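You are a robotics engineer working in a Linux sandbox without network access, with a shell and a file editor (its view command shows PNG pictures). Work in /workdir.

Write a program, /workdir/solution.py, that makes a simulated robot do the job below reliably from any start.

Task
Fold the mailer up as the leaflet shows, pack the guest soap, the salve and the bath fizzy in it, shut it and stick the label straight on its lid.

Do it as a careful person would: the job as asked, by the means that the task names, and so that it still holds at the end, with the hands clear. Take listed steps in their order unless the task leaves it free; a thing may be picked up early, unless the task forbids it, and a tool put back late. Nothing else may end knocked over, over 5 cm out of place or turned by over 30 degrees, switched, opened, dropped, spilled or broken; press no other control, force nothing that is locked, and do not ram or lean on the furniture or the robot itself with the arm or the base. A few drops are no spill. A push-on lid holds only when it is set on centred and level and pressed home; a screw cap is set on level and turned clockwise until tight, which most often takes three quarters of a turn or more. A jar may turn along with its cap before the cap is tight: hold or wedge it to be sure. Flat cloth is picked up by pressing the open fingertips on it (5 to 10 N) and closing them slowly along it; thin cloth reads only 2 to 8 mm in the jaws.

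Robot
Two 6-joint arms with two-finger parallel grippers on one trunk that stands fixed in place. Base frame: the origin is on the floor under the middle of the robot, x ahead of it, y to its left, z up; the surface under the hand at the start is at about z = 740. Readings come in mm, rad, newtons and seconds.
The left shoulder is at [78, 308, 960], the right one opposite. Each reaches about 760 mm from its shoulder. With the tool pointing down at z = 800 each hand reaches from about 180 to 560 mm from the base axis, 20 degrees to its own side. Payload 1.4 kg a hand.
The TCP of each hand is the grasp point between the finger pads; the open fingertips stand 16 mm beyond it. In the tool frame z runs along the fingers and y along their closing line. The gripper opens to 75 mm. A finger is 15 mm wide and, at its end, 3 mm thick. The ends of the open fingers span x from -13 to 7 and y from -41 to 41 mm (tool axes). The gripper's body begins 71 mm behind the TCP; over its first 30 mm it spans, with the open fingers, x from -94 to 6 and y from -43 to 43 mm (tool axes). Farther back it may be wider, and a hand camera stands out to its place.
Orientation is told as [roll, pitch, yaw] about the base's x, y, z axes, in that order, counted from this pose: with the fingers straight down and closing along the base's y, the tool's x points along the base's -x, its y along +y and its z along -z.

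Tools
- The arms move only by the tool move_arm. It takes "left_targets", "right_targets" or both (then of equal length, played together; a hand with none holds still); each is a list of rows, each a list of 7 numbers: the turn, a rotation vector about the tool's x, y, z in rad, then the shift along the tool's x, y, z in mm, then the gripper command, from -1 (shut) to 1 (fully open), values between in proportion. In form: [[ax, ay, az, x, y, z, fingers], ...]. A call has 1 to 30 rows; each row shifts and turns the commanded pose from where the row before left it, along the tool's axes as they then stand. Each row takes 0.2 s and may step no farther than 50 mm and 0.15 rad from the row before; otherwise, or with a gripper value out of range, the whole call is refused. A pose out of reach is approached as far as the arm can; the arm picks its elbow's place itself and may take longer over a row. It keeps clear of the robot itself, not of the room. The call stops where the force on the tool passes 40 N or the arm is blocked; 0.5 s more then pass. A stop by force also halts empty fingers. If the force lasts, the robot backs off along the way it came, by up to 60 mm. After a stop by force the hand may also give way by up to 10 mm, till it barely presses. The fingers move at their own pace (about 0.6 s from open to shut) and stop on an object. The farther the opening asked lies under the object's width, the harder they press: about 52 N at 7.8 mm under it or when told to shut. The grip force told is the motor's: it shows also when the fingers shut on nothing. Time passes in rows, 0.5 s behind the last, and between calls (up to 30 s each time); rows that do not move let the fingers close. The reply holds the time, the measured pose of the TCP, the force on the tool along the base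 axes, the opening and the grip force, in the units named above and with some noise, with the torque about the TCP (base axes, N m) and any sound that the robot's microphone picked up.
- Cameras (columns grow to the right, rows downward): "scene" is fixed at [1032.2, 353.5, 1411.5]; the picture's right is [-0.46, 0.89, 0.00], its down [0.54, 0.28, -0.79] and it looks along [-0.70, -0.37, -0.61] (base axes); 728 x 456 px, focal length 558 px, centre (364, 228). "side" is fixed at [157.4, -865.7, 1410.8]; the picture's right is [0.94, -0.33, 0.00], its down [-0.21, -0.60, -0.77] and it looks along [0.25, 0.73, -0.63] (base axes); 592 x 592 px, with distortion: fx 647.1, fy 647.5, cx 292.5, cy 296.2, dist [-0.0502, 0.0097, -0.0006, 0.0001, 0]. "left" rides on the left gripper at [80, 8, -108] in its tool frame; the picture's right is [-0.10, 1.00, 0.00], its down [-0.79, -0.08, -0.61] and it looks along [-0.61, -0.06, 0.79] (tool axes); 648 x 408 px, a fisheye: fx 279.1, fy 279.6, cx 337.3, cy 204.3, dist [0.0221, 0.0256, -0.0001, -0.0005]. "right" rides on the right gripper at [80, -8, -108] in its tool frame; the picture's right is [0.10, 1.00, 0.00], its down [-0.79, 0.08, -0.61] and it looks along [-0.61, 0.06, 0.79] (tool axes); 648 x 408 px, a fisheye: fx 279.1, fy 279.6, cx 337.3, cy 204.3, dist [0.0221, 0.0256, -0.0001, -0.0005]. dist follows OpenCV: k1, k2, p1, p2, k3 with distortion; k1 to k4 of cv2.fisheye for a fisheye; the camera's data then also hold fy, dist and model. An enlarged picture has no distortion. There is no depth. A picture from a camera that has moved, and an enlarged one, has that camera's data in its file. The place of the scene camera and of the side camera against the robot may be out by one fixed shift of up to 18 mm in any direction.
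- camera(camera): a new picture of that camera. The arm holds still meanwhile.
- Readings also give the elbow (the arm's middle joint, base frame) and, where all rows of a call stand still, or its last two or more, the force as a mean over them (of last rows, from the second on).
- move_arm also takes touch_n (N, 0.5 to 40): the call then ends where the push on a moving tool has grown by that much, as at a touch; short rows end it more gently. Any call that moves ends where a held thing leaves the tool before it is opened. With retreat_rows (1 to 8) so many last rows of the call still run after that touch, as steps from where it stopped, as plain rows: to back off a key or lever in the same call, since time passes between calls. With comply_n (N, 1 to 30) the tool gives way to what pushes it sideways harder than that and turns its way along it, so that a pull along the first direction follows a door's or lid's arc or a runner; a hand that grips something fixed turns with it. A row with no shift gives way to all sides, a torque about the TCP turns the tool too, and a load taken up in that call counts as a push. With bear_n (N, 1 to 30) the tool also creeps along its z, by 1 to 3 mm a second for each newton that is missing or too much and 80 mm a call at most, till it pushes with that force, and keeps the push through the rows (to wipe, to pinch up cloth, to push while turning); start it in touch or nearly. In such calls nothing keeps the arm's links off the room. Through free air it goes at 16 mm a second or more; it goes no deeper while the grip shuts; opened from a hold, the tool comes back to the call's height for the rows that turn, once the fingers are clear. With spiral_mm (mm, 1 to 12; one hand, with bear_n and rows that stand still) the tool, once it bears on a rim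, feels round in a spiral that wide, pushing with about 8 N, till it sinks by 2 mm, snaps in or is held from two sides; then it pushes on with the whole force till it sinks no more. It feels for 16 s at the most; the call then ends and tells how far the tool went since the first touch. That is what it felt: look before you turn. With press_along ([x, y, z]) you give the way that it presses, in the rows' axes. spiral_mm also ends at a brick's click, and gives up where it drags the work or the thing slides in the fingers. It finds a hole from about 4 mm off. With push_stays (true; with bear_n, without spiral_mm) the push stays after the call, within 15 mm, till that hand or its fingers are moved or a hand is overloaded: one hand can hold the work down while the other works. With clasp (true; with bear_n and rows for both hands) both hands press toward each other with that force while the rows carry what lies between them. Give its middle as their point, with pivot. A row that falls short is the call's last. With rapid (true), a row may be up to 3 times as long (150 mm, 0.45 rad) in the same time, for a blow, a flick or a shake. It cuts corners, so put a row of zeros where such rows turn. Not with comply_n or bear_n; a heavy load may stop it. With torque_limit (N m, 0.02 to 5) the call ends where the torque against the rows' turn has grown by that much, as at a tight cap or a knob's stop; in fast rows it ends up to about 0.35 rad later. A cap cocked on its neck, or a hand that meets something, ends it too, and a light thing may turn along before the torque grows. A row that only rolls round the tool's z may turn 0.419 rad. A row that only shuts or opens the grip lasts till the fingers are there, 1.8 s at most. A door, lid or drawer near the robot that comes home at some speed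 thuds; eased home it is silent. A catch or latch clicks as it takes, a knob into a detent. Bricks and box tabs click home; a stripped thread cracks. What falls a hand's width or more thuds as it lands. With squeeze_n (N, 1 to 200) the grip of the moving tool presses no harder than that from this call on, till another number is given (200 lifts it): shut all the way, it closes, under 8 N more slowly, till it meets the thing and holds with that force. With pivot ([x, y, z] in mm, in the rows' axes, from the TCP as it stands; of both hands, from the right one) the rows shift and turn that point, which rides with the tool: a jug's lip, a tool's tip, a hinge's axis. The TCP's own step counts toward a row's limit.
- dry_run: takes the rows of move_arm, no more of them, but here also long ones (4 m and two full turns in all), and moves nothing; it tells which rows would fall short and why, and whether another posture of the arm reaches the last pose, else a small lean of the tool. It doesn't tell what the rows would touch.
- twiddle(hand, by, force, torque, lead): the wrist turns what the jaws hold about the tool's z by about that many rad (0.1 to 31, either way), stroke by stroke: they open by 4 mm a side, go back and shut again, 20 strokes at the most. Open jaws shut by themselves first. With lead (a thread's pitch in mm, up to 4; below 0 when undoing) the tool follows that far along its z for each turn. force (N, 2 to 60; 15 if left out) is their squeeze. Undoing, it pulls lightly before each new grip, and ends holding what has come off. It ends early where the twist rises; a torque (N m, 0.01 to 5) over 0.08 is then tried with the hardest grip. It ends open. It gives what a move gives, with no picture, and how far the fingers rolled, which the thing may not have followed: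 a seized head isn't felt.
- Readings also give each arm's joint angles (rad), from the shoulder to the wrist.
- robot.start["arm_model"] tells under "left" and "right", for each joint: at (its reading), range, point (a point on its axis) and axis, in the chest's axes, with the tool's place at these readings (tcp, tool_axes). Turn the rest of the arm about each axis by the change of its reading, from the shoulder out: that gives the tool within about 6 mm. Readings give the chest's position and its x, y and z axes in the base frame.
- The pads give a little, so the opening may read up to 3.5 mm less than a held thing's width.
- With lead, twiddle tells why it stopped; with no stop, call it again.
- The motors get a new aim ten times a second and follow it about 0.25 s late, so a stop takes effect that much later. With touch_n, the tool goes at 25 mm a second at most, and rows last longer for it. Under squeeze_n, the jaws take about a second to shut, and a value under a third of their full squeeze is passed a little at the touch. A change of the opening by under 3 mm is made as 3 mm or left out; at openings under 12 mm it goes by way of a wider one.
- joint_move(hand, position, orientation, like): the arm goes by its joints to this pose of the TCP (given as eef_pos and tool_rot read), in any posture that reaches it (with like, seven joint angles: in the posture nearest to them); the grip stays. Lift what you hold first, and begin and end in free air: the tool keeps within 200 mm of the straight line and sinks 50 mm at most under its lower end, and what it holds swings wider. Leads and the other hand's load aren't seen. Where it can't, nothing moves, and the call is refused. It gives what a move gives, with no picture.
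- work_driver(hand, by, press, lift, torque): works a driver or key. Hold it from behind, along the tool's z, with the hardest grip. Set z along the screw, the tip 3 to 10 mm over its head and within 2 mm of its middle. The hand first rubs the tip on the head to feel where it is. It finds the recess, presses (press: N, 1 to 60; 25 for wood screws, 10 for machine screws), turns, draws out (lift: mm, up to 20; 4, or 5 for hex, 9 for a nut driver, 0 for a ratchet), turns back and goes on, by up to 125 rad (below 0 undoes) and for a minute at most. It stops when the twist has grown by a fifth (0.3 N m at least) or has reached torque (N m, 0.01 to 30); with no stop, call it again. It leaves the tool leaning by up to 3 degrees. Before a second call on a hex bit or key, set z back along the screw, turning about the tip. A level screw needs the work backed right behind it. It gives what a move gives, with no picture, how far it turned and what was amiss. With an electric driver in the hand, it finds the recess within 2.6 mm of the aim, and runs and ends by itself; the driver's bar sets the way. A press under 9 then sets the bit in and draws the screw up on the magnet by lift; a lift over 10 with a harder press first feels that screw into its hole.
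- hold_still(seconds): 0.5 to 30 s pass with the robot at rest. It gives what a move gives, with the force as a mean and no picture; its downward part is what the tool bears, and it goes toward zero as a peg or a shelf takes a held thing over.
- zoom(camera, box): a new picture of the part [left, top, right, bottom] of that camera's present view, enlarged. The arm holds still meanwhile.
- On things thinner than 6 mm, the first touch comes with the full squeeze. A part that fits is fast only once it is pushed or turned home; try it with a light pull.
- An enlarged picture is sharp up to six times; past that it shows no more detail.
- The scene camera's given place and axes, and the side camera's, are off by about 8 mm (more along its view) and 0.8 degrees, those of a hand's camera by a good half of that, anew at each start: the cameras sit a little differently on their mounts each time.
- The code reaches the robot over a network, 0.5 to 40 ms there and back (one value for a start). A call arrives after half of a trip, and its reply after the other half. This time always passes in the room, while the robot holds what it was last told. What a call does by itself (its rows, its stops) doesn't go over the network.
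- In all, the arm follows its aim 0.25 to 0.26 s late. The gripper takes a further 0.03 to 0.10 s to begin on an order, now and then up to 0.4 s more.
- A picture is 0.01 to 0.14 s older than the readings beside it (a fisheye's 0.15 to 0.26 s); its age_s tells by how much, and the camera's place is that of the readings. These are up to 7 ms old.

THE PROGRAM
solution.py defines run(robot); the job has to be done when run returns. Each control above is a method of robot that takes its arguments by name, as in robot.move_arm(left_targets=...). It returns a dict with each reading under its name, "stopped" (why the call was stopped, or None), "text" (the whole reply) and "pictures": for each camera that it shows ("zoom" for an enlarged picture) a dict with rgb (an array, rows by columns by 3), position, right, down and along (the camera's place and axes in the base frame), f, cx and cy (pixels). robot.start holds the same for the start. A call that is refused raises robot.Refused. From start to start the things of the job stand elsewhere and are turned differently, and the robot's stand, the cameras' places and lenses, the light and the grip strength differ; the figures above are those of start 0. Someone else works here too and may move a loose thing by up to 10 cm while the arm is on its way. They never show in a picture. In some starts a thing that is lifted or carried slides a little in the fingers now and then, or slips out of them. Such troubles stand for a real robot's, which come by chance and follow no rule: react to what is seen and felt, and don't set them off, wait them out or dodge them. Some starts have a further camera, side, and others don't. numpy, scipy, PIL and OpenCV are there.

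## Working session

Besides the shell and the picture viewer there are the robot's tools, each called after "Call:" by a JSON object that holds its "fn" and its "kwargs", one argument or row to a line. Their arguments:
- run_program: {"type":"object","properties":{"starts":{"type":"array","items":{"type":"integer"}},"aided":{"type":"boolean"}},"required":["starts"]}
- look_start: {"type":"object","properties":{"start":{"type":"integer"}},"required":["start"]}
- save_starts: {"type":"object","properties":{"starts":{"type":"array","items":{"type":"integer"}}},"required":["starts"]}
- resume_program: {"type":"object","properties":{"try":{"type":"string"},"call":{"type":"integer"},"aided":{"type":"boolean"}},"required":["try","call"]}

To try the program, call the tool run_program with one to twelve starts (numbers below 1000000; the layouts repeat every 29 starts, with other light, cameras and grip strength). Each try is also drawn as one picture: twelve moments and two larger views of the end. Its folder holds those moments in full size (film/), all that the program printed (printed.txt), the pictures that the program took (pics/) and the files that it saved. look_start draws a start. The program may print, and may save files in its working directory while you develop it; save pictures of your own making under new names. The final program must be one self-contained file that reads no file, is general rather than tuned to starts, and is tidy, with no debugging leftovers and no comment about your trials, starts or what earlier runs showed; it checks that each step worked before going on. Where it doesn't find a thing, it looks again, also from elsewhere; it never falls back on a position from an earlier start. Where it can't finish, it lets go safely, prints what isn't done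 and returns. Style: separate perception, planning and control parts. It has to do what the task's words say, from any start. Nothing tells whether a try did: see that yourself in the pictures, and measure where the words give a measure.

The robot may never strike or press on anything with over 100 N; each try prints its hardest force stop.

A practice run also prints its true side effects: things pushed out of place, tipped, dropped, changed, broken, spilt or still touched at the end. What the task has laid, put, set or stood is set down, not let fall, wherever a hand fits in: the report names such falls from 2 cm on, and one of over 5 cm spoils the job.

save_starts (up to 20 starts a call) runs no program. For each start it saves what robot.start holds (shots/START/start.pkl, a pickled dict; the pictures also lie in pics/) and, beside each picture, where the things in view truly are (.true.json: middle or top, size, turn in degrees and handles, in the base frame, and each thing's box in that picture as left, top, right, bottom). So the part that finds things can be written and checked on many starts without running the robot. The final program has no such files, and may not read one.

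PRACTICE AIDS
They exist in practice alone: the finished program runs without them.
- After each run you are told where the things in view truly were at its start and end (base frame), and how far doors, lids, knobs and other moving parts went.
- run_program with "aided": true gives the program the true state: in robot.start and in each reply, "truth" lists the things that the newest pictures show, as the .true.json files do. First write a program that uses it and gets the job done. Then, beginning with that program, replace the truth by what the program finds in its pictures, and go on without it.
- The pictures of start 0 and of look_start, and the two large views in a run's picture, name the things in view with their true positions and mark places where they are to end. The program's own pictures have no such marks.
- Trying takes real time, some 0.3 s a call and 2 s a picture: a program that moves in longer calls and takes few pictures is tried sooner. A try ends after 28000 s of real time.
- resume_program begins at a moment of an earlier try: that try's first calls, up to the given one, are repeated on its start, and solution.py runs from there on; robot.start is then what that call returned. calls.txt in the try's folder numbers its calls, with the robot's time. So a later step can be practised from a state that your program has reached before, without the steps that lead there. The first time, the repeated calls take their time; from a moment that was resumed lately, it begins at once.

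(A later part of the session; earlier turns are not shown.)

```bash
cd /workdir && cat exp/dev.py exp/e57.py exp/all.py; cat s.sh lg.sh
```

```text
import pickle, base64, zlib, io, sys, time, traceback
np.set_printoptions(suppress=True, linewidth=170, precision=1)
SHORT={'front wall':'front','back wall':'back','lid':'lid'}
def tname(n):
    n=n.replace('mailer ','')
    return SHORT.get(n,n.replace('wall top','top').replace(' wall','').replace('lid wing','flap').replace('lid ','').replace('tuck flap','tuck'))
def abbr(n): return ''.join(w[0] for w in n.split()) if ' ' in n else n
def say(*a):
    with open('log.txt','a') as f: f.write(" ".join(str(x) for x in a).replace("np.float64","")+'\n')
def fmt(v,d=0): return ','.join(f'{x:.{d}f}' for x in v)
class Counter:
    def __init__(s,robot,n=0): s._r=robot; s.n=n; s.start=robot.start; s.Refused=robot.Refused; s.truth=robot.start.get('truth',[])
    def __getattr__(s,k):
        f=getattr(s._r,k)
        def g(**kw):
            if s.n>1300: raise RuntimeError('too many calls')
            try: r=f(**kw)
            except s.Refused as e: say('   !! refused',k,e); raise
            s.n+=1
            if 'truth' in r: s.truth=r['truth']
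            extra=[l for l in r['text'].split('\n') if not l.startswith(('left_','right_','clock','chest','left joints','right joints','taken','stops so far','hardest press')) and 'times;' not in l]
            if extra and k in('move_arm','hold_still','joint_move'): say('   !![%d]'%s.n,' | '.join(extra)[:200])
            return r
        return g
def tangles(job): return {tname(t['name']):t['now'] for t in job.rig.robot.truth if 'now' in t}
def tbox(job):
    for t in job.rig.robot.truth:
        if t['name']=='mailer': return np.array([*t['centre'],t['yaw'],t['tilt']])
def where():
    f=sys._getframe(2); out=[]
    while f and len(out)<2:
        if f.f_code.co_name in Job.__dict__ or f.f_code.co_name in('carry','pinned','let_go'): out.append(f.f_code.co_name)
        f=f.f_back
    return out[0] if out else ''
def status(job,tag,hands=HANDS):
    r=job.rig; b=tbox(job); G=job.__dict__.get('gauge'); A=tangles(job); old=job.__dict__.setdefault('told',{})
    ch={k:v for k,v in A.items() if abs(v-old.get(k,0))>1.5}; old.update(ch)
    say(f'#{r.robot.n} t{r.readings["clock"]:.0f} {tag}',*[f"{h[0].upper()}({fmt(apply(inverse(job.box),r.tip(h)[:3,3]))}) F({fmt(r.force(h)@job.box[:3,:3])}) g{r.gap(h)}" for h in hands],'|',' '.join(f'{abbr(k)}={v:.0f}' for k,v in ch.items()),
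        '' if b is None or G is None else f'| off {fmt(place_of(inverse(job.box)@G@on_table(b[0],b[1],b[3])))} z{b[2]-741:.0f} tilt{b[4]:.0f}')
NP=[0]
def peek(job,tag,at=(0,20,60),rad=190,cams=None):
    ims=[]
    for c in cams or job.rig.fixed:
        v=_look(job.rig,c,None if c in HANDS else apply(job.box,np.array(at)+rad*np.r_[np.eye(3),-np.eye(3)]*[1,1,.6]))
        ims.append(cv2.resize(v.rgb,(int(v.size[0]*400/v.size[1]),400),interpolation=cv2.INTER_AREA))
    NP[0]+=1; cv2.imwrite(f'p{NP[0]:02d}_{tag}.png',np.clip(np.hstack(ims)[:,:,::-1],0,255).astype(np.uint8))
class Pk(pickle.Pickler):
    def persistent_id(s,o): return o.__name__ if isinstance(o,type) and globals().get(o.__name__) is o else None
class Up(pickle.Unpickler):
    def persistent_load(s,n): return globals()[n]
def checkpoint(job,name):
    job.rig.wait(); r=job.rig; rb=r.robot; r.robot=None
    for v in r.lenses.values(): v.rgb=None; v.__dict__.pop('colours',None)
    f=io.BytesIO(); Pk(f).dump(job); r.robot=rb
    pickle.dump(dict(n=rb.n,blob=f.getvalue(),name=name),open(f'ck_{name}.pkl','wb')); say('=====',name,'call',rb.n)
JOB=[None]
def begin(robot):
    if not STATE: job,name=Job(Counter(robot)),'survey'
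    else:
        st=pickle.loads(zlib.decompress(base64.b64decode(STATE))); name=st['name']
        job=Up(io.BytesIO(st['blob'])).load(); job.rig.robot=Counter(robot,st['n'])
    JOB[0]=job; job.next=name; return job
def est(job,h):
    rig=job.rig; q=joint_angles(h,rig.read(h)); t,P,D=arm_chain(q); tau=(joint_angles(h,rig.command[h])-q)*JOINT_STIFFNESS
    W=1/(np.radians([.2,.25,.2,.35,.25,.4])*JOINT_STIFFNESS)
    return ((np.linalg.lstsq(np.cross(D,t[:3,3]-P)/1000*W[:,None],tau*W,rcond=None)[0]*(1,SIDE[h],1))@job.box[:3,:3]).round()
_look=Rig.look; OBS=[0,None]
def look(rig,c,points=None):
    v=_look(rig,c,points); job=JOB[0]; d=dict(v.__dict__); d['rgb']=None
    d.update(cam=c,tag=where(),obs=OBS[1],n=rig.robot.n,gain=rig.gains[c],truth=rig.robot.truth,tips={h:(rig.tip(h),rig.gap(h)) for h in HANDS},box=job.box,angles=dict(job.angles),gauge=job.__dict__.get('gauge'))
    d['rgb']=cv2.imencode('.jpg',np.clip(np.round(v.rgb/rig.gains[c]),0,255).astype(np.uint8),[cv2.IMWRITE_JPEG_QUALITY,96,cv2.IMWRITE_JPEG_SAMPLING_FACTOR,cv2.IMWRITE_JPEG_SAMPLING_FACTOR_444])[1]
    with open('views.pkl','ab') as f: pickle.dump(d,f)
    v.truth=rig.robot.truth; return v
Rig.look=look
_go=Worker.go_both
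def go_both(job,strokes,speed=50,**o):
    r=_go(job,strokes,speed,**o); status(job,where(),list(strokes)); return r
Worker.go_both=go_both
_wait=Rig.wait
def wait(rig,seconds=0.5):
    _wait(rig,seconds)
    if seconds>2: status(JOB[0],'held')
Rig.wait=wait
def true_state(job,views):
    T={t['name']:t for v in views for t in v.truth}; m=T.get('mailer')
    if m is None: return None,{}
    P={tname(n):t for n,t in T.items() if 'now' in t}; A={n:t['now'] for n,t in P.items()}|{'pitch':m['tilt']}; B=on_table(*m['centre'][:2],m['yaw'])
    for w in('front','back'):
        ears=[n for n in P if n.endswith(w+' ear') or w=='back' and 'flap' in n]
        if w not in P and ears:
            def err(a):
                fr=panel_frames(job.angles|A|{w:a}); return sum(np.linalg.norm(apply(B@fr[n],[*(PANELS[n].outline.min(0)+PANELS[n].outline.max(0))/2,1.5])-P[n]['centre'])**2 for n in ears)
            A[w]=float(min(np.arange(0,140),key=err))
    return job.gauge@B,A
_observe=Worker.observe; _views=Worker.mailer_views; SEEN=[None]
def mailer_views(job,*a): SEEN[0]=_views(job,*a); return SEEN[0]
Worker.mailer_views=mailer_views
def observe(job,hand=None,*names):
    OBS[1]=(job.rig.robot.n,hand,names); was=job.box; t=time.process_time(); tip=job.rig.tip(hand or 'left')
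    _observe(job,hand,*names)
    OBS[1]=None; B,A=true_state(job,SEEN[0].values()) if 'gauge' in job.__dict__ else (None,{})
    e=np.zeros(3) if B is None else place_of(inverse(B)@job.box); dt=(job.rig.tip(hand or 'left')-tip)[:3,3]@job.box[:3,:3]
    say(f'#{job.rig.robot.n}   observe',where(),hand,fmt(place_of(job.box)),'moved',fmt(place_of(inverse(was)@job.box)),' '.join(f'{abbr(n)}={job.angles.get(n,0):.0f}'+(f'({A[n]:.0f})' if n in A else '') for n in names),
        'ERR '+fmt(e,1) if abs(e).max()>2.2 else '','trim '+fmt(dt) if abs(dt).max()>2.5 else '',f'{time.process_time()-t:.1f}s')
Worker.observe=observe
def spy(name,show):
    f=globals()[name]
    def g(*a,**k):
        t=time.process_time(); r=f(*a,**k); say('   ',name,show(r,*a),f'{time.process_time()-t:.1f}s'); return r
    globals()[name]=g
spy('plan_place',lambda r,room,box,stage,*l:f'{stage} {fmt(place_of(box))} ({room_for(room,stage,box).min():.0f}) -> {fmt(place_of(r))} ({room_for(room,stage,r).min():.0f})')
spy('plan_heave',lambda r,*a:[fmt(x) for x in r]); spy('plan_second_heave',lambda r,*a:r); spy('plan_label',lambda r,*a:r); spy('calibrate',lambda r,m,s,*a:(len(s),fmt(place_of(r))))
spy('find_goods',lambda r,*a:{k:fmt(place_of(v)) for k,v in r.items()}); spy('find_label',lambda r,*a:{k:fmt(place_of(v)) for k,v in r.items()}); spy('find_leaflet',lambda r,*a:fmt(place_of(r)))
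_held=Worker.held_up
def held_up(job,hand): r=_held(job,hand); say('    held_up',round(r,1)); return r
Worker.held_up=held_up
_fit=fit_thing
def fit_thing(views,name,guess,*a):
    r=_fit(views,name,guess,*a)
    if sys._getframe(1).f_code.co_name in Job.__dict__: say('    fit',name,None if r is None else fmt([*place_of(inverse(guess)@r),(inverse(guess)@r)[2,3]],1))
    return r
def steps(job,until=None):
    names=[s.__name__ for p in STEPS.values() for s in p]
    try:
        for n in names[names.index(job.next):]:
            if n!=job.next: checkpoint(job,n)
            if n==until: break
            getattr(job,n)()
            if n=='survey' and tbox(job) is not None: b=tbox(job); job.gauge=job.box@inverse(on_table(b[0],b[1],b[3]))
        else: checkpoint(job,'end')
        say('FINISHED')
    except Failure as e: say('FAILED',n,e); status(job,'at'); peek(job,'fail',cams=list(job.rig.lenses))
    except Exception: say('FAILED',n,traceback.format_exc())
def close(job,tag,cam,at,rad=15):
    v=_look(job.rig,cam,np.array(at)+rad*np.r_[np.eye(3),-np.eye(3)]); NP[0]+=1; cv2.imwrite(f'p{NP[0]:02d}_{tag}.png',np.clip(v.rgb[:,:,::-1],0,255).astype(np.uint8))
_feel=Job.feel_floor
def feel_floor(job,*a): r=_feel(job,*a); say('    floor',round(r,1)); return r
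Job.feel_floor=feel_floor
spy('sight_thing',lambda r,v,n,g:None if r is None else fmt((inverse(g)@r)[:3,3],1)); spy('find_table_edge',lambda r,*a:round(r))
def run(robot):
    job=begin(robot); self=job; hand='left'
    holder, scoop = OTHER[hand], scoop_wing()
    self.check_walls(hand, scoop[0])
    level = self.last[holder]
    self.go(holder, placed(turn_about((98, 0, 0), (0, 1, 0), 9), [level]))
    self.go(hand, scoop[1:3])
    self.go_both({hand: scoop[3:], holder: [level]})
    self.holds(hand)
    for i,s in enumerate(raise_wing()):
        self.go(hand,[s]); 
        for c in job.rig.lenses: 
            r=job.rig.robot.camera(camera=c)
        say('    ',{abbr(k):round(v,1) for k,v in tangles(job).items()})
        if i in(4,6): peek(job,f's{i}',at=(-105,30,45),rad=75,cams=['scene','side','left'] if 'side' in job.rig.lenses else ['scene','left','right'])
def run(robot): steps(begin(robot))
#!/bin/bash
# s.sh [n lines] [run]: summary of the newest run's starts
cd /workdir; R=${2:-$(ls runs | tail -1 | cut -d_ -f1)}; date +%H:%M
for D in runs/${R}_*; do echo "--- $D"; grep -a '!!' $D/log.txt | grep -av 'heard: click\|left the tool' | cut -c1-170 | head -5; tail -${1:-4} $D/log.txt | cut -c1-200; done
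#!/bin/bash
# lg.sh run start [from] [to]
A=1; [ -n "$3" ] && A="/= $3/"
sed -n "$A,/= ${4:-zzz}/p" /workdir/runs/$1_start$2/log.txt | grep -av 'pinned\|moved -\?[01],-\?[01],-\?0   ' | sed 's/-0\b\([^.]\)/0\1/g; s/| off -\?[01],-\?[01],0 z[01] tilt0//; s/ z[01] tilt0//; s/ 0\.[0-9]s$//; s/|  |/|/; s/ t[0-9]\+ / /; s/the commanded pose is now.*//; s/|\s*$//' | cut -c1-150
```

```bash
cd /workdir && ./lg.sh 095 36 fold_left_side; echo; cat runs/096*/log.txt | cut -c1-220; echo; ./lg.sh 095 61 fold_left_side | head -20; echo; ./lg.sh 095 30 fold_right_side pack
```

```text
===== fold_left_side call 290
#296   observe check_walls left 380,-44,-93 moved 1,0,0 back=86(86)  trim -5,0,-1
#297 raise_side R(97,-24,21) F(0,-2,0) g8.4 | off 2,1,0 z15 tilt9
#298 raise_side L(-190,0,23) F(-1,2,1) g38.7 | lt=-2 lo=-6 | off 3,1,0 z14 tilt8
#299 raise_side L(-181,-1,50) F(0,-3,0) g2.1 R(92,-24,22) F(2,-2,1) g8.4 | li=22 lt=18 lo=13 | off -2,1,0 z3 tilt1
#301 raise_side L(-104,14,119) F(-27,3,16) g4.8 | li=20 ri=88 rt=93 lt=14 lo=59 | off 9,12,-1 z18 tilt9
#302 held L(-103,14,118) F(-23,4,16) g4.8 R(102,-20,22) F(14,5,6) g12.3 | off 10,10,-2 z17 tilt8
#303 raise_side L(-153,-9,123) F(0,1,-3) g20.1 | ri=92 rt=88 li=8 lt=6 | off 2,1,-1 z2 tilt1
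#309   observe check_walls left 380,-44,-93 moved 1,0,0 back=87(88)  trim -1,2,3
#310 roll_side L(-82,-20,34) F(-4,-4,1) g32.7 | lfe=96 lo=29 | off 2,0,0 z2 tilt1
#311 roll_side L(-86,-20,26) F(-2,-2,1) g29.7 | lfe=89 | off 2,0,0 z2 tilt1
#312 roll_side L(-92,-22,25) F(3,2,-1) g21.6 | off 2,0,0 z2 tilt1
#313 roll_side L(-93,-21,27) F(5,4,-2) g14.7 | lfe=91 | off 2,0,0 z2 tilt1
#314 roll_side L(-95,-22,27) F(3,3,-2) g9.6 | lfe=93 | off 3,0,0 z2 tilt1
#315 roll_side L(-98,-22,26) F(-2,-3,0) g3.3 | lfe=90 | off 4,1,0 z2 tilt1
#317 roll_side L(-86,-20,25) F(-4,-3,0) g29.1 | lfe=87 | off 4,1,0 z2 tilt1
#318 roll_side L(-91,-20,26) F(4,3,-2) g22.2 | off 4,1,0 z2 tilt1
#319 roll_side L(-94,-21,30) F(4,4,-1) g15.3 | off 4,1,0 z2 tilt1
#320 roll_side L(-95,-21,30) F(3,4,-2) g10.2 | lfe=89 | off 4,1,0 z2 tilt1
#321 roll_side L(-97,-22,30) F(3,2,0) g3.3 | off 4,1,0 z2 tilt1
#323 roll_side L(-88,-21,25) F(-4,-3,0) g29.4 | lfe=87 | off 4,1,0 z2 tilt1
#324 roll_side L(-90,-20,29) F(4,3,-3) g22.2 | off 4,1,0 z2 tilt1
#325 roll_side L(-94,-22,34) F(4,4,-2) g15.0 | lfe=89 | off 4,1,0 z2 tilt1
#326 roll_side L(-95,-22,35) F(3,4,-2) g10.2 | off 4,1,0 z2 tilt1
   !![327] stopped in row 1 (left hand): the held thing left the tool; 
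#327 roll_side L(-98,-23,34) F(0,0,1) g3.0 | off 4,1,0 z2 tilt1
FAILED fold_left_side the left inner wall doesn't roll in
#328 at L(-98,-23,34) F(0,0,1) g3.0 R(96,-25,22) F(0,0,0) g8.7 | off 4,1,0 z2 tilt1

#296   observe check_walls left 380,-44,-93 moved 1,0,0 back=86(86)  trim -5,1,-1 0.7s
#297 t460  R(97,-23,21) F(-3,4,1) g8.4 |  | off 3,1,0 z14 tilt8
#298 t462  L(-190,0,23) F(-1,-1,2) g38.7 | lt=-2 lo=-5 | off 3,1,0 z14 tilt8
#299 t464  L(-181,-3,50) F(-1,4,-3) g2.1 R(93,-23,22) F(2,-2,1) g8.4 | li=23 lt=18 lo=12 | off -0,1,1 z3 tilt0
#301 t465  L(-181,-3,50) F(0,4,-3) g2.1 |  | off -0,1,1 z3 tilt0
     {'rfe': 89.6, 'li': 22.6, 'ri': 99.5, 'ro': 90.0, 'rt': 81.0, 'lt': 17.7, 'rbe': 89.6, 'lo': 12.5, 'front': 88.4, 'lbe': 79.6, 'lfe': 86.7}
#306 t466  L(-174,-9,65) F(-0,7,-4) g2.1 | li=20 lt=16 lo=26 | off -2,3,3 z4 tilt2
     {'rfe': 89.8, 'li': 19.2, 'ri': 99.4, 'ro': 90.3, 'rt': 81.0, 'lt': 15.9, 'rbe': 89.8, 'lo': 26.1, 'front': 88.4, 'lbe': 79.6}
#311 t468  L(-161,-11,78) F(-1,4,-3) g2.1 | li=16 rt=81 lt=14 lo=39 lbe=82 | off -2,4,4 z6 tilt4
     {'rfe': 89.8, 'li': 16.3, 'ri': 99.1, 'ro': 90.3, 'rt': 81.4, 'lt': 13.6, 'rbe': 89.8, 'lo': 39.4, 'lf': 0.1, 'lbe': 82.3}
#316 t469  L(-146,-10,88) F(-4,0,-1) g2.1 | li=14 ri=99 lo=51 lbe=85 | off -1,5,4 z6 tilt6
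     {'rfe': 89.8, 'li': 14.1, 'ri': 98.7, 'ro': 90.4, 'rt': 81.8, 'lt': 12.1, 'rbe': 89.8, 'lf': 0.1, 'lo': 51.4, 'lbe': 84.6}
#321 t470  L(-127,-8,98) F(-3,-0,-1) g2.1 | li=9 lt=8 lo=68 lbe=87 | off -1,6,3 z7 tilt7
     {'rfe': 89.9, 'li': 9.0, 'ri': 98.5, 'ro': 90.4, 'rt': 82.0, 'lt': 7.6, 'rbe': 89.9, 'lf': 0.1, 'lo': 68.0, 'lbe': 86.9}
#329 t472  L(-115,1,109) F(-17,-1,6) g2.4 | li=13 ri=95 rt=85 lt=10 | off 2,9,1 z13 tilt7
     {'rfe': 89.9, 'li': 13.1, 'ri': 95.1, 'ro': 90.5, 'rt': 85.4, 'lt': 9.5, 'lf': 0.1, 'rbe': 90.0, 'lo': 66.8, 'lbe': 86.8}
   !![334] the right forearm leant on something, up to 7 N
#334 t473  L(-105,15,117) F(-30,5,19) g5.7 | li=20 ri=90 rt=91 lt=14 lo=60 | off 8,14,-2 z18 tilt9
     {'rfe': 90.0, 'li': 20.4, 'ri': 90.0, 'ro': 90.5, 'rt': 90.6, 'lt': 13.8, 'lf': 0.1, 'rbe': 90.0, 'lo': 60.0, 'lbe': 85.9}

===== fold_left_side call 300
#306   observe check_walls left 376,-53,-90 moved 0,1,0 back=86(86)  
#307 raise_side R(99,-24,22) F(-2,4,0) g8.5 | off 4,-2,0 z14 tilt8
#308 raise_side L(-188,0,21) F(-1,0,3) g39.6 | lo=-5 | off 4,-2,0 z14 tilt8
#309 raise_side L(-180,-2,48) F(0,3,0) g2.1 R(93,-23,24) F(3,-3,2) g8.5 | li=22 lt=18 lo=12 | off 0,-1,0 z4 tilt1
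#311 raise_side L(-105,-2,109) F(-21,0,8) g2.5 | li=20 ri=95 ro=90 rt=85 lt=15 lo=62 | off 7,8,0 z13 tilt8
#312 held L(-104,-2,109) F(-18,1,6) g2.5 R(100,-20,24) F(10,2,4) g9.7 | off 8,8,0 z13 tilt8
#313 raise_side L(-152,-10,119) F(1,2,-3) g20.0 | li=8 lt=6 | off 3,-3,0 z3 tilt1
#319   observe check_walls left 374,-55,-91 moved 2,-2,-1 back=86(87)  
#320 roll_side L(-81,-21,33) F(-4,-4,2) g33.4 | lo=28 | off 2,-1,1 z2 tilt1
#321 roll_side L(-87,-22,23) F(0,2,0) g30.4 | off 2,-1,1 z2 tilt1
#322 roll_side L(-91,-24,22) F(4,2,-2) g22.3 | off 2,-1,1 z2 tilt1
#323 roll_side L(-94,-23,24) F(4,3,-2) g15.4 | off 2,-1,1 z2 tilt1
#324 roll_side L(-95,-22,24) F(4,3,-1) g10.3 | off 2,-1,1 z2 tilt1
#325 roll_side L(-95,-22,24) F(4,3,-1) g3.2 | lfe=88 | off 2,-1,1 z2 tilt1
#327 roll_side L(-86,-22,22) F(-4,-4,1) g29.2 | lfe=86 | off 2,-1,1 z2 tilt1
#328 roll_side L(-90,-23,25) F(4,2,-1) g22.3 | off 2,-1,1 z2 tilt1
#329 roll_side L(-93,-23,28) F(3,3,-2) g15.4 | off 2,-1,1 z2 tilt1
#330 roll_side L(-96,-23,28) F(4,3,-2) g10.3 | off 2,-1,1 z2 tilt1
#331 roll_side L(-95,-23,28) F(3,3,0) g3.2 | lfe=88 rt=84 | off 1,-1,1 z2 tilt1

===== fold_right_side call 256
#262   observe check_walls right 370,-61,-90 moved 1,0,0 back=84(85)  
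#263 raise_side L(-96,4,5) F(4,2,3) g2.2 | lo=9 | off -1,-1,-1 z15 tilt9
#264 raise_side R(189,-1,22) F(2,1,1) g40.0 | rt=-2 ro=-5 | off -1,-1,-1 z15 tilt8
#265 raise_side R(182,0,48) F(1,3,0) g2.0 L(-93,4,5) F(-3,-2,2) g2.2 | ri=23 lo=1 rt=18 ro=12 | off 1,1,0 z2 tilt1
#267 raise_side R(89,-5,103) F(6,-1,0) g2.2 | ri=5 lfe=91 lbe=91 rt=5 ro=90 rbe=90 | off 0,0,-2 z2 tilt2
#268 held L(-95,7,7) F(1,1,4) g2.2 R(88,-3,103) F(5,-2,1) g2.0 | off -1,1,-2 z3 tilt2
#269 raise_side R(152,-9,120) F(-2,-1,-3) g20.2 | ri=9 | off -1,2,1 z2 tilt1
#275   observe check_walls right 372,-60,-88 moved -1,3,1 back=84(85)  
#276 roll_side R(80,-18,35) F(2,-4,6) g30.8 | rt=95 ri=44 | off -3,1,-1
#277 roll_side R(84,-18,24) F(2,-3,3) g28.0 | ri=59 | off -2,1,-1
   !![278] stopped in row 1 (right hand): the held thing left the tool; 
#278 roll_side R(86,-19,24) F(-1,1,0) g22.0 | ri=78 rt=84 | off -2,0,-1
#280 roll_side R(90,-19,24) F(-3,4,1) g16.0 | ri=91 rt=78 | off -3,0,-1
   !![281] stopped in row 1 (right hand): the held thing left the tool; 
#281 roll_side R(93,-21,24) F(-1,0,-1) g10.0 | ri=104 | off -1,0,-1
#283 roll_side R(95,-21,24) F(1,-2,-1) g9.0 | lfe=90 | off 1,-1,-1
#285 seat_side R(95,-21,23) F(3,-5,5) g9.2 | ri=101 | off 1,-1,-1
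   !![286] heard: click, click
#286 seat_side R(95,-22,22) F(2,-4,16) g9.2 | rt=80 | off 1,-1,-1
#287 let_go R(94,-23,98) F(1,0,-4) g45.2 | ri=99 | off 1,-1,-1
#293   observe hold_side right 371,-61,-89 moved 1,-1,-1   
#294 hold_side R(95,-22,22) F(0,-3,1) g8.5 | off 0,0,-1
#296 let_go L(-95,3,82) F(-2,-1,-3) g45.0 | lfe=83 lbe=78 | off 0,0,-1
===== fold_left_side call 297
#303   observe check_walls left 371,-61,-89 moved 0,0,0 back=87(87)  
#304 raise_side R(98,-21,22) F(-2,5,-2) g8.5 | off 2,3,-1 z16 tilt9
#305 raise_side L(-189,-1,20) F(-1,-4,4) g39.0 | li=-2 lt=-2 lo=-7 | off 2,3,-1 z15 tilt8
#306 raise_side L(-181,-2,48) F(0,5,0) g2.0 R(93,-22,22) F(1,-2,1) g8.5 | li=23 lt=18 lo=11 | off -2,1,-1 z3 tilt1
#308 raise_side L(-88,-3,103) F(-9,-2,-1) g2.2 | li=5 lt=5 lo=90 lfe=90 | off 1,6,1 z5 tilt4
#309 held L(-88,-3,103) F(-7,-1,1) g2.2 R(96,-16,24) F(2,-3,3) g8.5 | off 1,6,0 z5 tilt4
#310 raise_side L(-152,-8,120) F(1,0,-3) g20.2 | li=9 lt=6 lo=49 | off 1,0,-2
#316   observe check_walls left 371,-62,-90 moved 1,0,-1 back=86(86)  
#317 roll_side L(-79,-18,35) F(-4,-3,5) g32.8 | lt=99 li=35 lo=90 lbe=90 | off 3,1,-1
#318 roll_side L(-83,-18,23) F(-1,-2,3) g28.0 | li=54 | off 2,1,-1
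   !![319] stopped in row 1 (left hand): the held thing left the tool; 
#319 roll_side L(-84,-18,24) F(-1,-3,2) g26.2 | li=77 lo=88 lt=82 | off 4,1,-1
#321 roll_side L(-88,-17,25) F(5,4,0) g16.5 | li=87 lt=80 | off 4,0,0
#322 roll_side L(-88,-18,25) F(1,0,-1) g13.5 | li=98 lt=74 | off 4,0,0
#323 roll_side L(-93,-19,25) F(2,0,1) g9.0 | li=108 lt=72 
#325 seat_side L(-93,-20,24) F(-4,-3,3) g9.0 | li=107 lt=74 
   !![326] heard: click, click
#326 seat_side L(-94,-21,22) F(1,1,14) g9.2 | li=100 lt=80 
#327 let_go L(-95,-22,100) F(-1,-1,-3) g45.2 
#328 let_go R(97,-23,100) F(0,0,-4) g29.5 
===== pack call 330
```

```bash
cd /workdir && cat src/10_mailer.py; ls runs/096*/
```

```text
# ======================================================================================
# The mailer: its panels as they lie in the flat blank
# ======================================================================================

CARD, DOUBLE_WALL = 3.0, 9.8
GOODS = {"guest soap": (35, 24, 24), "salve": (24, 24, 22), "bath fizzy": (24, 24, 22)}  # half sides, height
GOOD_WIDTH, LABEL_HEIGHT, TRAY_FLOOR = 47.0, 75.0, 5.0


class Panel:
    """A stiff piece of the blank; it rises about a crease through `hinge` on its parent."""

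    def __init__(self, parent, hinge, outward, outline):
        self.parent = parent
        self.hinge = np.array([*hinge, CARD / 2])
        self.axis = np.cross([*outward, 0], [0, 0, 1.0])
        self.outline = np.array(outline, float)

    def samples(self, step=16):
        """Points that are spread evenly over the panel."""
        low, high = self.outline.min(0), self.outline.max(0)
        xs, ys = (np.linspace(a, b, 2 + int((b - a) / step)) for a, b in zip(low, high))
        return [(x, y, CARD / 2) for x in xs for y in ys
                if cv2.pointPolygonTest(self.outline.astype(np.float32), (x, y), True) > -4]


def make_panels():
    def both_halves(half):
        return half + [(-x, y) for x, y in half[::-1] if abs(x) > 1e-6]

    panels = {
        "bottom": Panel(None, (0, 0), (0, 1), both_halves([(98, -56.5), (98, 56.5)])),
        "front": Panel("bottom", (0, -56.5), (0, -1),
                       both_halves(arc(0, -114.3, 11, 90, 0) + [(95, -114.3), (95, -56.5)])),
        "back": Panel("bottom", (0, 56.5), (0, 1), both_halves([(95, 56.5), (95, 114.3)])),
        "lid": Panel("back", (0, 114.3), (0, 1), both_halves([(87, 114.3), (87, 223)])),
        "tuck": Panel("lid", (0, 223), (0, 1), both_halves([(82, 223)] + arc(60, 252, 22, 0, 90))),
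    }
    ear = [(95, 59.5), (142, 59.5), (147, 64.5), (147, 96), (122, 110), (95, 112)]
    wings = [
        ("front ear", "front", 95, [(x, -y) for x, y in ear[::-1]]),
        ("back ear", "back", 95, ear),
        ("outer", "bottom", 98, [(98, -56.5), (101, -57.7), (156, -57.7), (156, 57.7),
                                 (101, 57.7), (98, 56.5)]),
        ("top", "{} outer", 156, [(156, -54), (163, -54), (163, 54), (156, 54)]),
        ("inner", "{} top", 163, [(163, -54), (218.5, -50.5), (218.5, 50.5), (163, 54)]),
        ("flap", "lid", 87, [(87, 116), (95, 117.5), (105, 123), (115, 132.5), (125, 145.5),
                             (135, 162), (135, 199), (87, 216)]),
    ]
    for hand, side in SIDE.items():
        for name, parent, crease, outline in wings:
            panels[f"{hand} {name}"] = Panel(parent.format(hand), (side * crease, 0), (side, 0),
                                             [(side * x, y) for x, y in outline[::side]])
    return panels


PANELS = make_panels()
SLOTS = [np.array([(89, 18), (93.5, 18), (93.5, 41), (89, 41)]) * (sx, sy)
         for sx in (-1, 1) for sy in (-1, 1)]


def panel_frames(angles):
    """Where each panel of the flat blank is carried by these angles of the creases and of the bottom (degrees)."""
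    pitch, roll = angles.get("pitch", 0.0), angles.get("roll", 0.0)
    frames = {"bottom": turn_about((0, 56.5 * np.tanh(2 * pitch), 0), RIGHTWARD, -pitch)
              @ turn_about((98 * np.tanh(2 * roll), 0, 0), FORWARD, -roll)}
    for name, panel in PANELS.items():
        if panel.parent:
            frames[name] = frames[panel.parent] @ turn_about(panel.hinge, panel.axis,
                                                             angles.get(name, 0.0))
    return frames


calls.txt
film
film.png
log.txt
p01_s4.png
p02_s6.png
pics
printed.txt
solution.py
views.pkl
```

View /workdir/runs/096_start36/p01_s4.png

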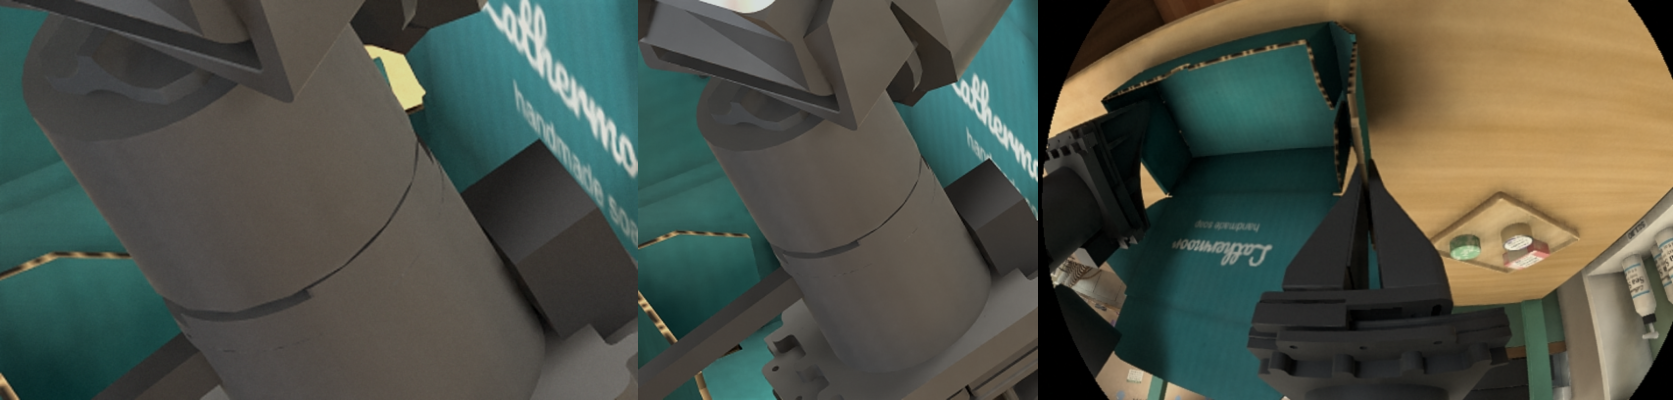

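```bash
cd /workdir && cat tmp/w2.py; cat vw.py; cat src/20_arm.py
```

```text
import re,glob
for d in sorted(glob.glob('runs/089_*')+glob.glob('runs/09[135]_*')):
    A={}; out=[]; prev={}
    for l in open(d+'/log.txt',errors='ignore'):
        if 'observe' in l:
            m=re.search(r'back=\d+\((\d+)\)',l)
            if m: A['back']=int(m[1])
            continue
        if '|' not in l: continue
        before=dict(A); A.update({k:int(v) for k,v in re.findall(r'(\w+)=(-?\d+)',l.split('|')[1])})
        m=re.match(r'#\d+ t\d+ raise_side ([LR])\((-?\d+),(-?\d+),(\d+)\) F\((\S+)\) g(\S+) \|',l)
        if m and int(m[4])>95 and float(m[6])<10:
            h=m[1].lower(); out.append(f"{h} back{before.get('back')} fr{before.get('front')} be{before.get(h+'be')} fe{before.get(h+'fe')} -> o{A[h+'o']} be{A[h+'be']} F{m[5].split(',')[0]}")
    if out: print(d[5:],' | '.join(out))
import sys; sys.path.insert(0,'/workdir')
from lib import *
import lib,pickle,glob,time
np.set_printoptions(suppress=True, linewidth=170, precision=1)
def load(d,want=''):
    out=[]
    with open(d+'/views.pkl','rb') as f:
        while True:
            try: x=pickle.load(f)
            except EOFError: return out
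            if want in x['tag']:
                v=View.__new__(View); v.__dict__.update(x); v.rgb=cv2.imdecode(x['rgb'],1).astype(np.float32); out.append(v)
def montage(ims,cols,w=480,name='/workdir/tmp/m.png'):
    ims=[cv2.resize(np.clip(i,0,255).astype(np.uint8),(w,int(i.shape[0]*w/i.shape[1])),interpolation=cv2.INTER_AREA) for i in ims]; h=max(i.shape[0] for i in ims)
    ims=[np.pad(i,((0,h-i.shape[0]),(0,0),(0,0))) for i in ims]; ims+=[ims[0]*0]*(-len(ims)%cols)
    cv2.imwrite(name,np.vstack([np.hstack(ims[i:i+cols]) for i in range(0,len(ims),cols)])[:,:,::-1])
def tr(V,name):
    for v in V:
        for t in v.truth:
            if t['name']==name: return np.array([*t['centre'][:2],t['yaw']])
import io
class Up(pickle.Unpickler):
    def persistent_load(s,n): return getattr(lib,n)
def ck(path): return Up(io.BytesIO(pickle.load(open(path,'rb'))['blob'])).load()
L=pickle.load(open('/workdir/tmp/layouts.pkl','rb'))
def start_views(s):
    V={c:View(p) for c,p in pickle.load(open(f'/workdir/shots/{s}/start.pkl','rb'))['pictures'].items()}
    for v in V.values(): v.rgb=v.rgb*white_balance(v)
    return V
def true_room(s):
    l=L[s]; r=Room(); G={n:on_table(*p[:2],y)@pose((0,0,5)) for n,(p,y) in l['goods'].items()}
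    r.set_leaflet(l['leaflet']); r.blocks|={n:(G[n],0,GOODS[n]) for n in G}; r.furnish(l['label']@pose((0,0,75)),G); r.table_edge=apply(l['box'],mailer_points({}))[:,0].min()-10; r.goods=G; return r
SHORT={'front wall':'front','back wall':'back','lid':'lid'}
def tname(n):
    n=n.replace('mailer ','')
    return SHORT.get(n,n.replace('wall top','top').replace(' wall','').replace('lid wing','flap').replace('lid ','').replace('tuck flap','tuck'))
def abbr(n): return ''.join(w[0] for w in n.split()) if ' ' in n else n
def observations(d):
    """lazy list of observations: dict(n,hand,names,tag,raw views)"""
    out={}
    with open(d+'/views.pkl','rb') as f:
        while True:
            try: x=pickle.load(f)
            except EOFError: break
            if x['obs']: out.setdefault(x['obs'][0],[]).append(x)
    return out
def decode(xs):
    V={}
    for x in xs:
        v=View.__new__(View); v.__dict__.update(x); v.rgb=(cv2.imdecode(x['rgb'],1)*x['gain']).astype(np.float32); V[x['cam']]=v
    return V
def true_state(V):
    v0=list(V.values())[0]
    T={t['name']:t for v in V.values() for t in v.truth}; m=T.get('mailer')
    P={tname(n):t for n,t in T.items() if 'now' in t}; A={n:t['now'] for n,t in P.items()}|{'pitch':m['tilt']}; B=on_table(*m['centre'][:2],m['yaw'])
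    for w in('front','back'):
        ears=[n for n in P if n.endswith(w+' ear') or w=='back' and 'flap' in n]
        if w not in P and ears:
            def err(a):
                fr=panel_frames(v0.angles|A|{w:a}); return sum(np.linalg.norm(apply(B@fr[n],[*(PANELS[n].outline.min(0)+PANELS[n].outline.max(0))/2,1.5])-P[n]['centre'])**2 for n in ears)
            A[w]=float(min(np.arange(0,140),key=err))
    return v0.gauge@B,A
def wire(v,box,angles,col=(255,0,0),im=None):
    im=np.clip(v.rgb,0,255).astype(np.uint8).copy() if im is None else im; fr=panel_frames(angles)
    for n,p in PANELS.items(): cv2.polylines(im,[np.round(16*v.pixels(apply(box@fr[n],rim(p.outline,1.5)))).astype(np.int32)],True,col,1,cv2.LINE_AA,4)
    return im
def why(room,hand,tip,opening=None):
    a=joint_angles(hand,tip); e=2*np.degrees(np.r_[a-JOINT_LOW,JOINT_HIGH-a]); C={f'J{e.argmin()%6+1}{"-+"[e.argmin()//6]}':e.min(),'reach':10+spare_reach(a)}
    B=arm_balls(hand,a); d=B[:,2]-TABLE_Z-B[:,3]; C[f'table{d.argmin()}']=d.min()
    for n,(f,m,h) in room.blocks.items():
        d=box_distance((B[:,:3]-f[:3,3])@f[:3,:3],m,h)-B[:,3]; C[f'{n[:4]}{d.argmin()}']=d.min()
    k=min(C,key=C.get); return f'{C[k]:.0f}{k}'
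# ======================================================================================
# The arms: kinematics, and what lies between their readings and the truth
# ======================================================================================

JOINT_LOW = np.array([-2.583, -1.536, 0.36, -1.536, 0.2, -2.059])    # short of a straight elbow or wrist
JOINT_HIGH = np.array([3.019, 2.059, 3.054, 1.536, 3.107, 2.059])
JOINT_STIFFNESS = np.array([240.0, 300.0, 280.0, 30.0, 18.0, 15.0])
JOINT_LEVER = np.array([350.0, 300.0, 280.0, 200.0, 170.0, 130.0])   # about how far the hand goes per rad
SHOULDER = np.array([60.0, -300.0, 960.0])
UPPER_ARM, FOREARM, FOREARM_BEND, WRIST_LINK = 264.0, 252.24, 0.2402, 74.3
TIP_FROM_TCP = np.array([0.0, 0.0, 16.0])
TIP_CORNER = np.array([5.6, 0.0, -0.4])    # the outermost point of the shut fingers, as their camera sees them
TIP_FROM_WRIST = np.array([44.0, 0.0, 166.1]) + TIP_FROM_TCP
CAMERA_FROM_TIP = np.array([82.0, 0.0, -124.0])
FULL_GAP, TIP_WIDTH, TIP_THICKNESS = 75.0, 12.0, 2.5
MIRROR = np.diag([1.0, -1.0, 1.0, 1.0])


def as_right(hand, frame):
    """The left arm is the mirror image of the right one."""
    return MIRROR @ frame @ MIRROR if hand == "left" else frame


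def joint_angles(hand, tip):
    """The six joint angles for a fingertip pose; the elbow is straight where it is too far."""
    tip = as_right(hand, tip)
    across, _, along = tip[:3, :3].T
    wrist = apply(tip, -TIP_FROM_WRIST) - SHOULDER
    outward = unit([wrist[0], wrist[1], 0])
    normal = np.array([-outward[1], outward[0], 0])
    pitch = np.arctan2(along @ outward, along[2]) % (2 * np.pi)
    swivel = np.cos(pitch) * outward - [0, 0, np.sin(pitch)]
    reach = wrist @ outward - WRIST_LINK * np.sin(pitch) - 20
    height = wrist[2] - WRIST_LINK * np.cos(pitch)
    elbow = np.arccos(np.clip((reach ** 2 + height ** 2 - UPPER_ARM ** 2 - FOREARM ** 2)
                              / (2 * UPPER_ARM * FOREARM), -1, 1))
    shoulder = np.arctan2(reach, height) - np.arctan2(FOREARM * np.sin(elbow),
                                                      UPPER_ARM + FOREARM * np.cos(elbow))
    return np.array([np.arctan2(outward[1], outward[0]), shoulder, elbow + FOREARM_BEND,
                     pitch - shoulder - elbow - FOREARM_BEND,
                     np.pi / 2 - np.arcsin(np.clip(along @ normal, -1, 1)),
                     np.arctan2(-swivel @ tip[:3, 1], swivel @ across)])


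def joint_margin(hand, tip):
    """How far (rad) the nearest joint is from its end; below zero the pose is out of reach."""
    angles = joint_angles(hand, tip)
    return min((angles - JOINT_LOW).min(), (JOINT_HIGH - angles).min())


def spare_reach(angles):
    """By how much (mm) the arm could still stretch."""
    return (UPPER_ARM + FOREARM) * (1 - np.cos((angles[2] - FOREARM_BEND) / 2))


def arm_chain(angles):
    """Fingertip pose of the right arm, and a point on and the direction of each joint's axis."""
    links = ((0, 0, 0), (20, 0, 0), (0, 0, UPPER_ARM), (-60, 0, 245), (0, 0, WRIST_LINK), (0, 0, 0))
    point, axes, points, directions = SHOULDER, np.eye(3), [], []
    for link, axis, angle in zip(links, (2, 1, 1, 1, 0, 2), angles - [0, 0, 0, 0, np.pi / 2, 0]):
        point = point + axes @ link
        points.append(point)
        directions.append(axes[:, axis])
        axes = axes @ rotation(np.eye(3)[axis] * angle)
    return pose(point + axes @ TIP_FROM_WRIST, axes), np.array(points), np.array(directions)


def within_reach(hand, tip):
    """This pose, or the nearest one that the joints allow."""
    angles = np.clip(joint_angles(hand, tip), JOINT_LOW + 0.01, JOINT_HIGH - 0.01)
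    return as_right(hand, arm_chain(angles)[0])


def gravity_torques(angles):
    """Roughly what the arm's own weight puts on each joint (N m)."""
    tip, points, directions = arm_chain(angles)
    centres = np.array([points[0], points[1:3].mean(0), points[2:4].mean(0),
                        points[4] - 50 * directions[4], points[4], apply(tip, (-44, 0, -116))])
    weights = np.triu(np.tile([0, 13.7, 9.8, 4.5, 3.9, 5.9], (6, 1)))
    moments = (weights @ centres - weights.sum(1)[:, None] * points) / 1000
    return moments[:, 0] * directions[:, 1] - moments[:, 1] * directions[:, 0]


def pushing(hand, tip, force):
    """The pose to aim at so that the soft joints make fingertips held at `tip` exert `force`."""
    angles = joint_angles(hand, tip)
    rest, points, directions = arm_chain(angles)
    levers = np.cross(directions, rest[:3, 3] - points) / 1000
    torques = levers @ (np.asarray(force) * (1, SIDE[hand], 1))
    return tip @ as_right(hand, inverse(rest) @ arm_chain(angles + torques / JOINT_STIFFNESS)[0])


class ArmModel:
    """Joint offsets, sag and play of one arm, and how its base and its camera really sit."""

    SPREAD = np.r_[0.5, 1, 1, 4, 3, 3,                  # joint offsets, degrees
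                   0.01, 0.1, 0.15, 0.5, 0.3, 0.01,     # sag, degrees per N m
                   0.01, 0.01, 0.01, 0.25, 0.25, 0.01,  # play, degrees
                   15, 10, 5, 0.4, 0.6, 0.4,            # shift of the hand (mm) and tilt of the base (degrees)
                   3, 4, 6, 0.5, 0.5, 0.5]              # camera, mm and degrees
    LONGEST_SHIFT = 0.15                                # rad; the shift fades where it would take more of a joint

    def __init__(self, hand, mount):
        self.hand = hand
        self.mount = mount
        self.errors = np.zeros(len(self.SPREAD))
        self.trim = np.zeros(6), np.zeros(3)

    def tip_at(self, angles, torques):
        offset, sag, play, base, _ = self.errors.reshape(5, 6)
        tip, points, directions = arm_chain(angles)
        jacobian = np.c_[np.cross(directions, tip[:3, 3] - points), directions].T
        shift = np.linalg.solve(jacobian + 1e-6 * np.eye(6), np.r_[base[:3], 0, 0, 0])
        shift /= max(1, np.abs(shift).max() / self.LONGEST_SHIFT)
        tip = arm_chain(angles + shift + np.radians(offset + sag * torques + play * np.tanh(torques / 0.1)))[0]
        tilt = rotation(np.radians(base[3:]))
        return as_right(self.hand, pose(SHOULDER - tilt @ SHOULDER, tilt) @ tip)

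    def camera_on(self, tip):
        slip = self.errors[-6:]
        return tip @ self.mount @ pose(slip[:3], rotation(np.radians(slip[3:])))

    def trim_at(self, angles):
        there, shift = self.trim
        return shift * np.exp(-np.sum(((angles - there) * JOINT_LEVER / 250) ** 2))

    def correct(self, read, shift):
        """The hand was seen this far from where it was thought to be; that holds for like postures, too."""
        angles = joint_angles(self.hand, read)
        self.trim = angles, self.trim_at(angles) + shift

    def true_pose(self, read):
        angles = joint_angles(self.hand, read)
        nominal = as_right(self.hand, arm_chain(angles)[0])
        return pose(self.trim_at(angles)) @ read @ inverse(nominal) @ self.tip_at(angles, gravity_torques(angles))

    def read_pose(self, true):
        read = true
        for _ in range(4):
            read = read @ inverse(self.true_pose(read)) @ true
        return read

    def misread(self, tip):
        """How far from its true place the hand's body is read."""
        return apply(self.read_pose(tip), -TIP_FROM_WRIST / 2) - apply(tip, -TIP_FROM_WRIST / 2)


def calibrate(models, sightings, tip_rays, blank):
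    """Fit the arm models to (hand, read pose, camera pose in the box frame) triples; returns the blank's frame."""
    postures = [joint_angles(hand, read) for hand, read, _ in sightings]
    torques = [gravity_torques(angles) for angles in postures]

    def adopt(x):
        for hand, share in zip(HANDS, x[3:].reshape(2, -1)):
            models[hand].errors = share * ArmModel.SPREAD

    def misfit(x):
        adopt(x)
        box, rows, drift = on_table(*x[:3]), [], np.zeros(2)
        for (hand, read, seen), angles, torque in zip(sightings, postures, torques):
            tip = models[hand].tip_at(angles, torque)
            drift += (tip - read)[:2, 3] / len(sightings)
            gap = inverse(box @ seen) @ models[hand].camera_on(tip)
            rows += [apply(gap, (0, 0, 150)) - (0, 0, 150), 150 * rotation_vector(gap[:3, :3])]
        rows += [300 * (unit(apply(inverse(models[hand].camera_on(np.eye(4))), TIP_CORNER)) - ray)
                 for hand, ray in tip_rays.items()]
        return np.r_[np.ravel(rows) / 0.4, x[3:], drift / 3]

    best = np.r_[place_of(blank), np.zeros(2 * len(ArmModel.SPREAD))]
    for loss in ("soft_l1", "cauchy"):
        best = least_squares(misfit, best, loss=loss, f_scale=2, max_nfev=25, ftol=1e-4).x
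    adopt(best)
    return on_table(*best[:3])
```

```bash
cd /workdir && cat src/48_places.py && cat > tmp/w3.py <<'E'
from vw import *
for s in (36,61,30,35,42,58):
    j=ck(f'runs/095_start{s}/ck_fold_left_side.pkl')
    print(s,place_of(j.box))
    for hand in HANDS:
      for sl in (0,8,14,20,26):
        out=[]
        for o,b in ((12,42),(50,25),(92,8),(56,18)):
            flat = Waypoint((200, 0, CARD / 2), -90, (90, 0), 0)
            st=flat.but(pose=inner_wall(o,b)@turn_about(flat.pose[:3,3],DOWN,sl)@flat.pose)
            out.append(why(j.room,hand,j.box@for_hand(hand,[st])[0].pose))
        if s in(36,30) or sl in (14,20): print('  ',hand,sl,out)
E
./py tmp/w3.py
```

```text
def make_stages():
    """For each stage of the work: the mailer's shape, how much table it needs before its middle, and key waypoints."""
    def ends(*strokes):
        return [step for stroke in strokes for step in stroke[:2] + stroke[:1:-2]]

    walls = {"front": 87, "back": 87} | {f"{hand} {wall} ear": 90 for hand in HANDS for wall in ("front", "back")}
    sides = [walls | {f"{hand} {part}": 90 for hand in hands for part in ("outer", "top", "inner")}
             for hands in (["right"], HANDS)]
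    wing = scoop_wing() + ends(raise_wing(), leave_wing(), roll_wing(), pressing_side(0))
    flap = ends(*fold_ear("lid", 89, 160), clamp_tuck(), square_flap(91))
    return {
        "flat": ({}, 46, {"left": pin_down((30, 172), -45, (24, -24)),
                          "right": ends(brace_flap(), scoop_flap(), swing_lid((0, 55, 6), (82, 36, 6)))}),
        "walls": ({"back": 40}, 75, {"left": catch_front_wall() + [anchor_front_wall(104)],
                                     "right": [holding_flap(47, 33, 8), holding_flap(22, 60, 8)]
                                     + ends(swing_lid((56, 32, 50), (108, -7, 50)), leave_flap((84, 0, 50)))}),
        "ears": ({"front": 87, "back": 50}, 75,
                 {"left": ends(*fold_ear("front", 87, 115), *fold_ear("back", 87, 115), take_ears()),
                  "right": ends(*fold_ear("front", 87, 142), *fold_ear("back", 52, 142), stand_back_wall(52))}),
        "right side": (walls, 65, {"left": take_ears(), "right": wing}),
        "left side": (sides[0], 65, {"left": wing, "right": [holding_side()]}),
        "packing": (sides[1], 65, {"left": [setting_down(*spot).but((0, 0, up)) for up in (0, 80)
                                            for spot in ((0, 33), (52, 10), (-52, 24))] + pressing_side(0),
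                                   "right": [holding_side()]}),
        "lid": (sides[1], 75, {"left": flap,
                               "right": flap + [holding_tuck(0, 80, 35)] + ends(roll_tuck()) + lower_lid()[2:6]}),
    }


STAGES = make_stages()


def room_for(room, stage, box):
    """The room (mm) that the mailer and the arms have at each key moment of a stage."""
    angles, footing, strokes = STAGES[stage]
    return np.array([1.5 * room.clearance(apply(box, mailer_points(angles))).min(),
                     2 * (box[0, 3] - room.table_edge - footing) + 20,
                     *(room.margin(hand, box @ step.pose, step.opening)
                       for hand, stroke in strokes.items() for step in for_hand(hand, stroke))])


def plan_place(room, box, stage, *later):
    """The place near the present one that suits a stage of the work, and if it can, later ones."""
    def want(stage, place):
        return np.linalg.norm(np.maximum(26 - room_for(room, stage, on_table(*place)), 0), 4)

    def cost(place, later=later):
        return (want(stage, place) ** 2 + sum(min(want(name, place), 30) for name in later) + (place[2] + 90) ** 2 / 10
                + np.linalg.norm(place - place_of(box)) / 6 + np.linalg.norm(place[:2] - (360, -40)) / 10)

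    start = min((np.array([x, y, -90]) for x in range(260, 501, 40) for y in range(-200, 51, 25)),
                key=lambda place: cost(place, ()))
    simplex = np.vstack([start, start + np.diag([20, 20, 4])])
    return on_table(*minimize(cost, start, method="Nelder-Mead",
                              options={"initial_simplex": simplex, "xatol": 2, "fatol": 2, "maxfev": 90}).x)


def step_towards(room, box, goal):
    """Where one drag can take the flat blank on its way to a goal, without pushing anything."""
    def merit(change):
        gap = min(room.clearance(apply(on_table(*start + share * change), points)).min() for share in (0.5, 1))
        return 10 * min(gap, 12) - np.linalg.norm((change - way) * (1, 1, 3))

    start, points = place_of(box), mailer_points({})
    way = place_of(goal) - start
    way *= min(1, 75 / (np.hypot(*way[:2]) + 1.3 * abs(way[2])))
    return on_table(*start + climb(merit, way, (8, 8, 3), 1))


36 [380.3 -42.9 -93.4]
   left 0 ['73beyo12', '81J4+', '26J4+', '80J4+']
   left 8 ['69beyo12', '100beyo12', '49J4+', '100beyo12']
   left 14 ['67beyo12', '94beyo12', '65J4+', '94beyo12']
   left 20 ['66beyo12', '89beyo12', '80J4+', '88beyo12']
   left 26 ['66beyo12', '83beyo12', '95trun0', '83beyo12']
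   right 0 ['80table2', '88J4+', '48J4+', '87J4+']
   right 8 ['85J5-', '109J4+', '66J4+', '108J4+']
   right 14 ['74trun0', '102trun0', '80J4+', '103J3+']
   right 20 ['63trun0', '86trun0', '94J4+', '88trun0']
   right 26 ['54trun0', '72trun0', '88trun0', '73trun0']
61 [375.4 -52.8 -90.2]
   left 14 ['84trun0', '107trun0', '61J4+', '109trun0']
   left 20 ['73trun0', '91trun0', '76J4+', '93trun0']
   right 14 ['66feed5', '105J3+', '84J4+', '106J3+']
   right 20 ['71trun0', '90trun0', '99J4+', '92J3+']
30 [371.5 -60.9 -89.1]
   left 0 ['79tray5', '89J4+', '24J4+', '89J4+']
   left 8 ['85table2', '110J4+', '44J4+', '110J4+']
   left 14 ['76trun0', '101trun0', '59J4+', '103trun0']
   left 20 ['64trun0', '85trun0', '73J4+', '87trun0']
   left 26 ['55trun0', '70trun0', '84trun0', '72trun0']
   right 0 ['47feed5', '83J4+', '53J4+', '82J4+']
   right 8 ['56feed5', '105J4+', '72J4+', '104J4+']
   right 14 ['62labe5', '105J3+', '87J4+', '105J3+']
   right 20 ['68labe5', '90trun0', '101trun0', '91J3+']
   right 26 ['62trun0', '75trun0', '85trun0', '77trun0']
35 [370.6 -17.8 -89.4]
   left 14 ['72tray9', '101trun0', '70J4+', '103trun0']
   left 20 ['65trun0', '85trun0', '84J4+', '87trun0']
   right 14 ['45feed5', '104trun0', '79J4+', '106trun0']
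   right 20 ['48feed5', '88trun0', '93J4+', '90trun0']
42 [361.5 -27.7 -91.8]
   left 14 ['77trun0', '100trun0', '70J4+', '102trun0']
   left 20 ['66trun0', '84trun0', '85J4+', '86trun0']
   right 14 ['62trun0', '91trun0', '80J4+', '93trun0']
   right 20 ['51trun0', '75trun0', '91trun0', '77trun0']
58 [ 385.9 -159.9  -83.1]
   left 14 ['64trun0', '98trun0', '-4J4+', '100trun0']
   left 20 ['54trun0', '82trun0', '22J4+', '84trun0']
   right 14 ['43feed9', '101J4+', '102J4+', '100J4+']
   right 20 ['37feed9', '114J3+', '110J3+', '114J3+']
```

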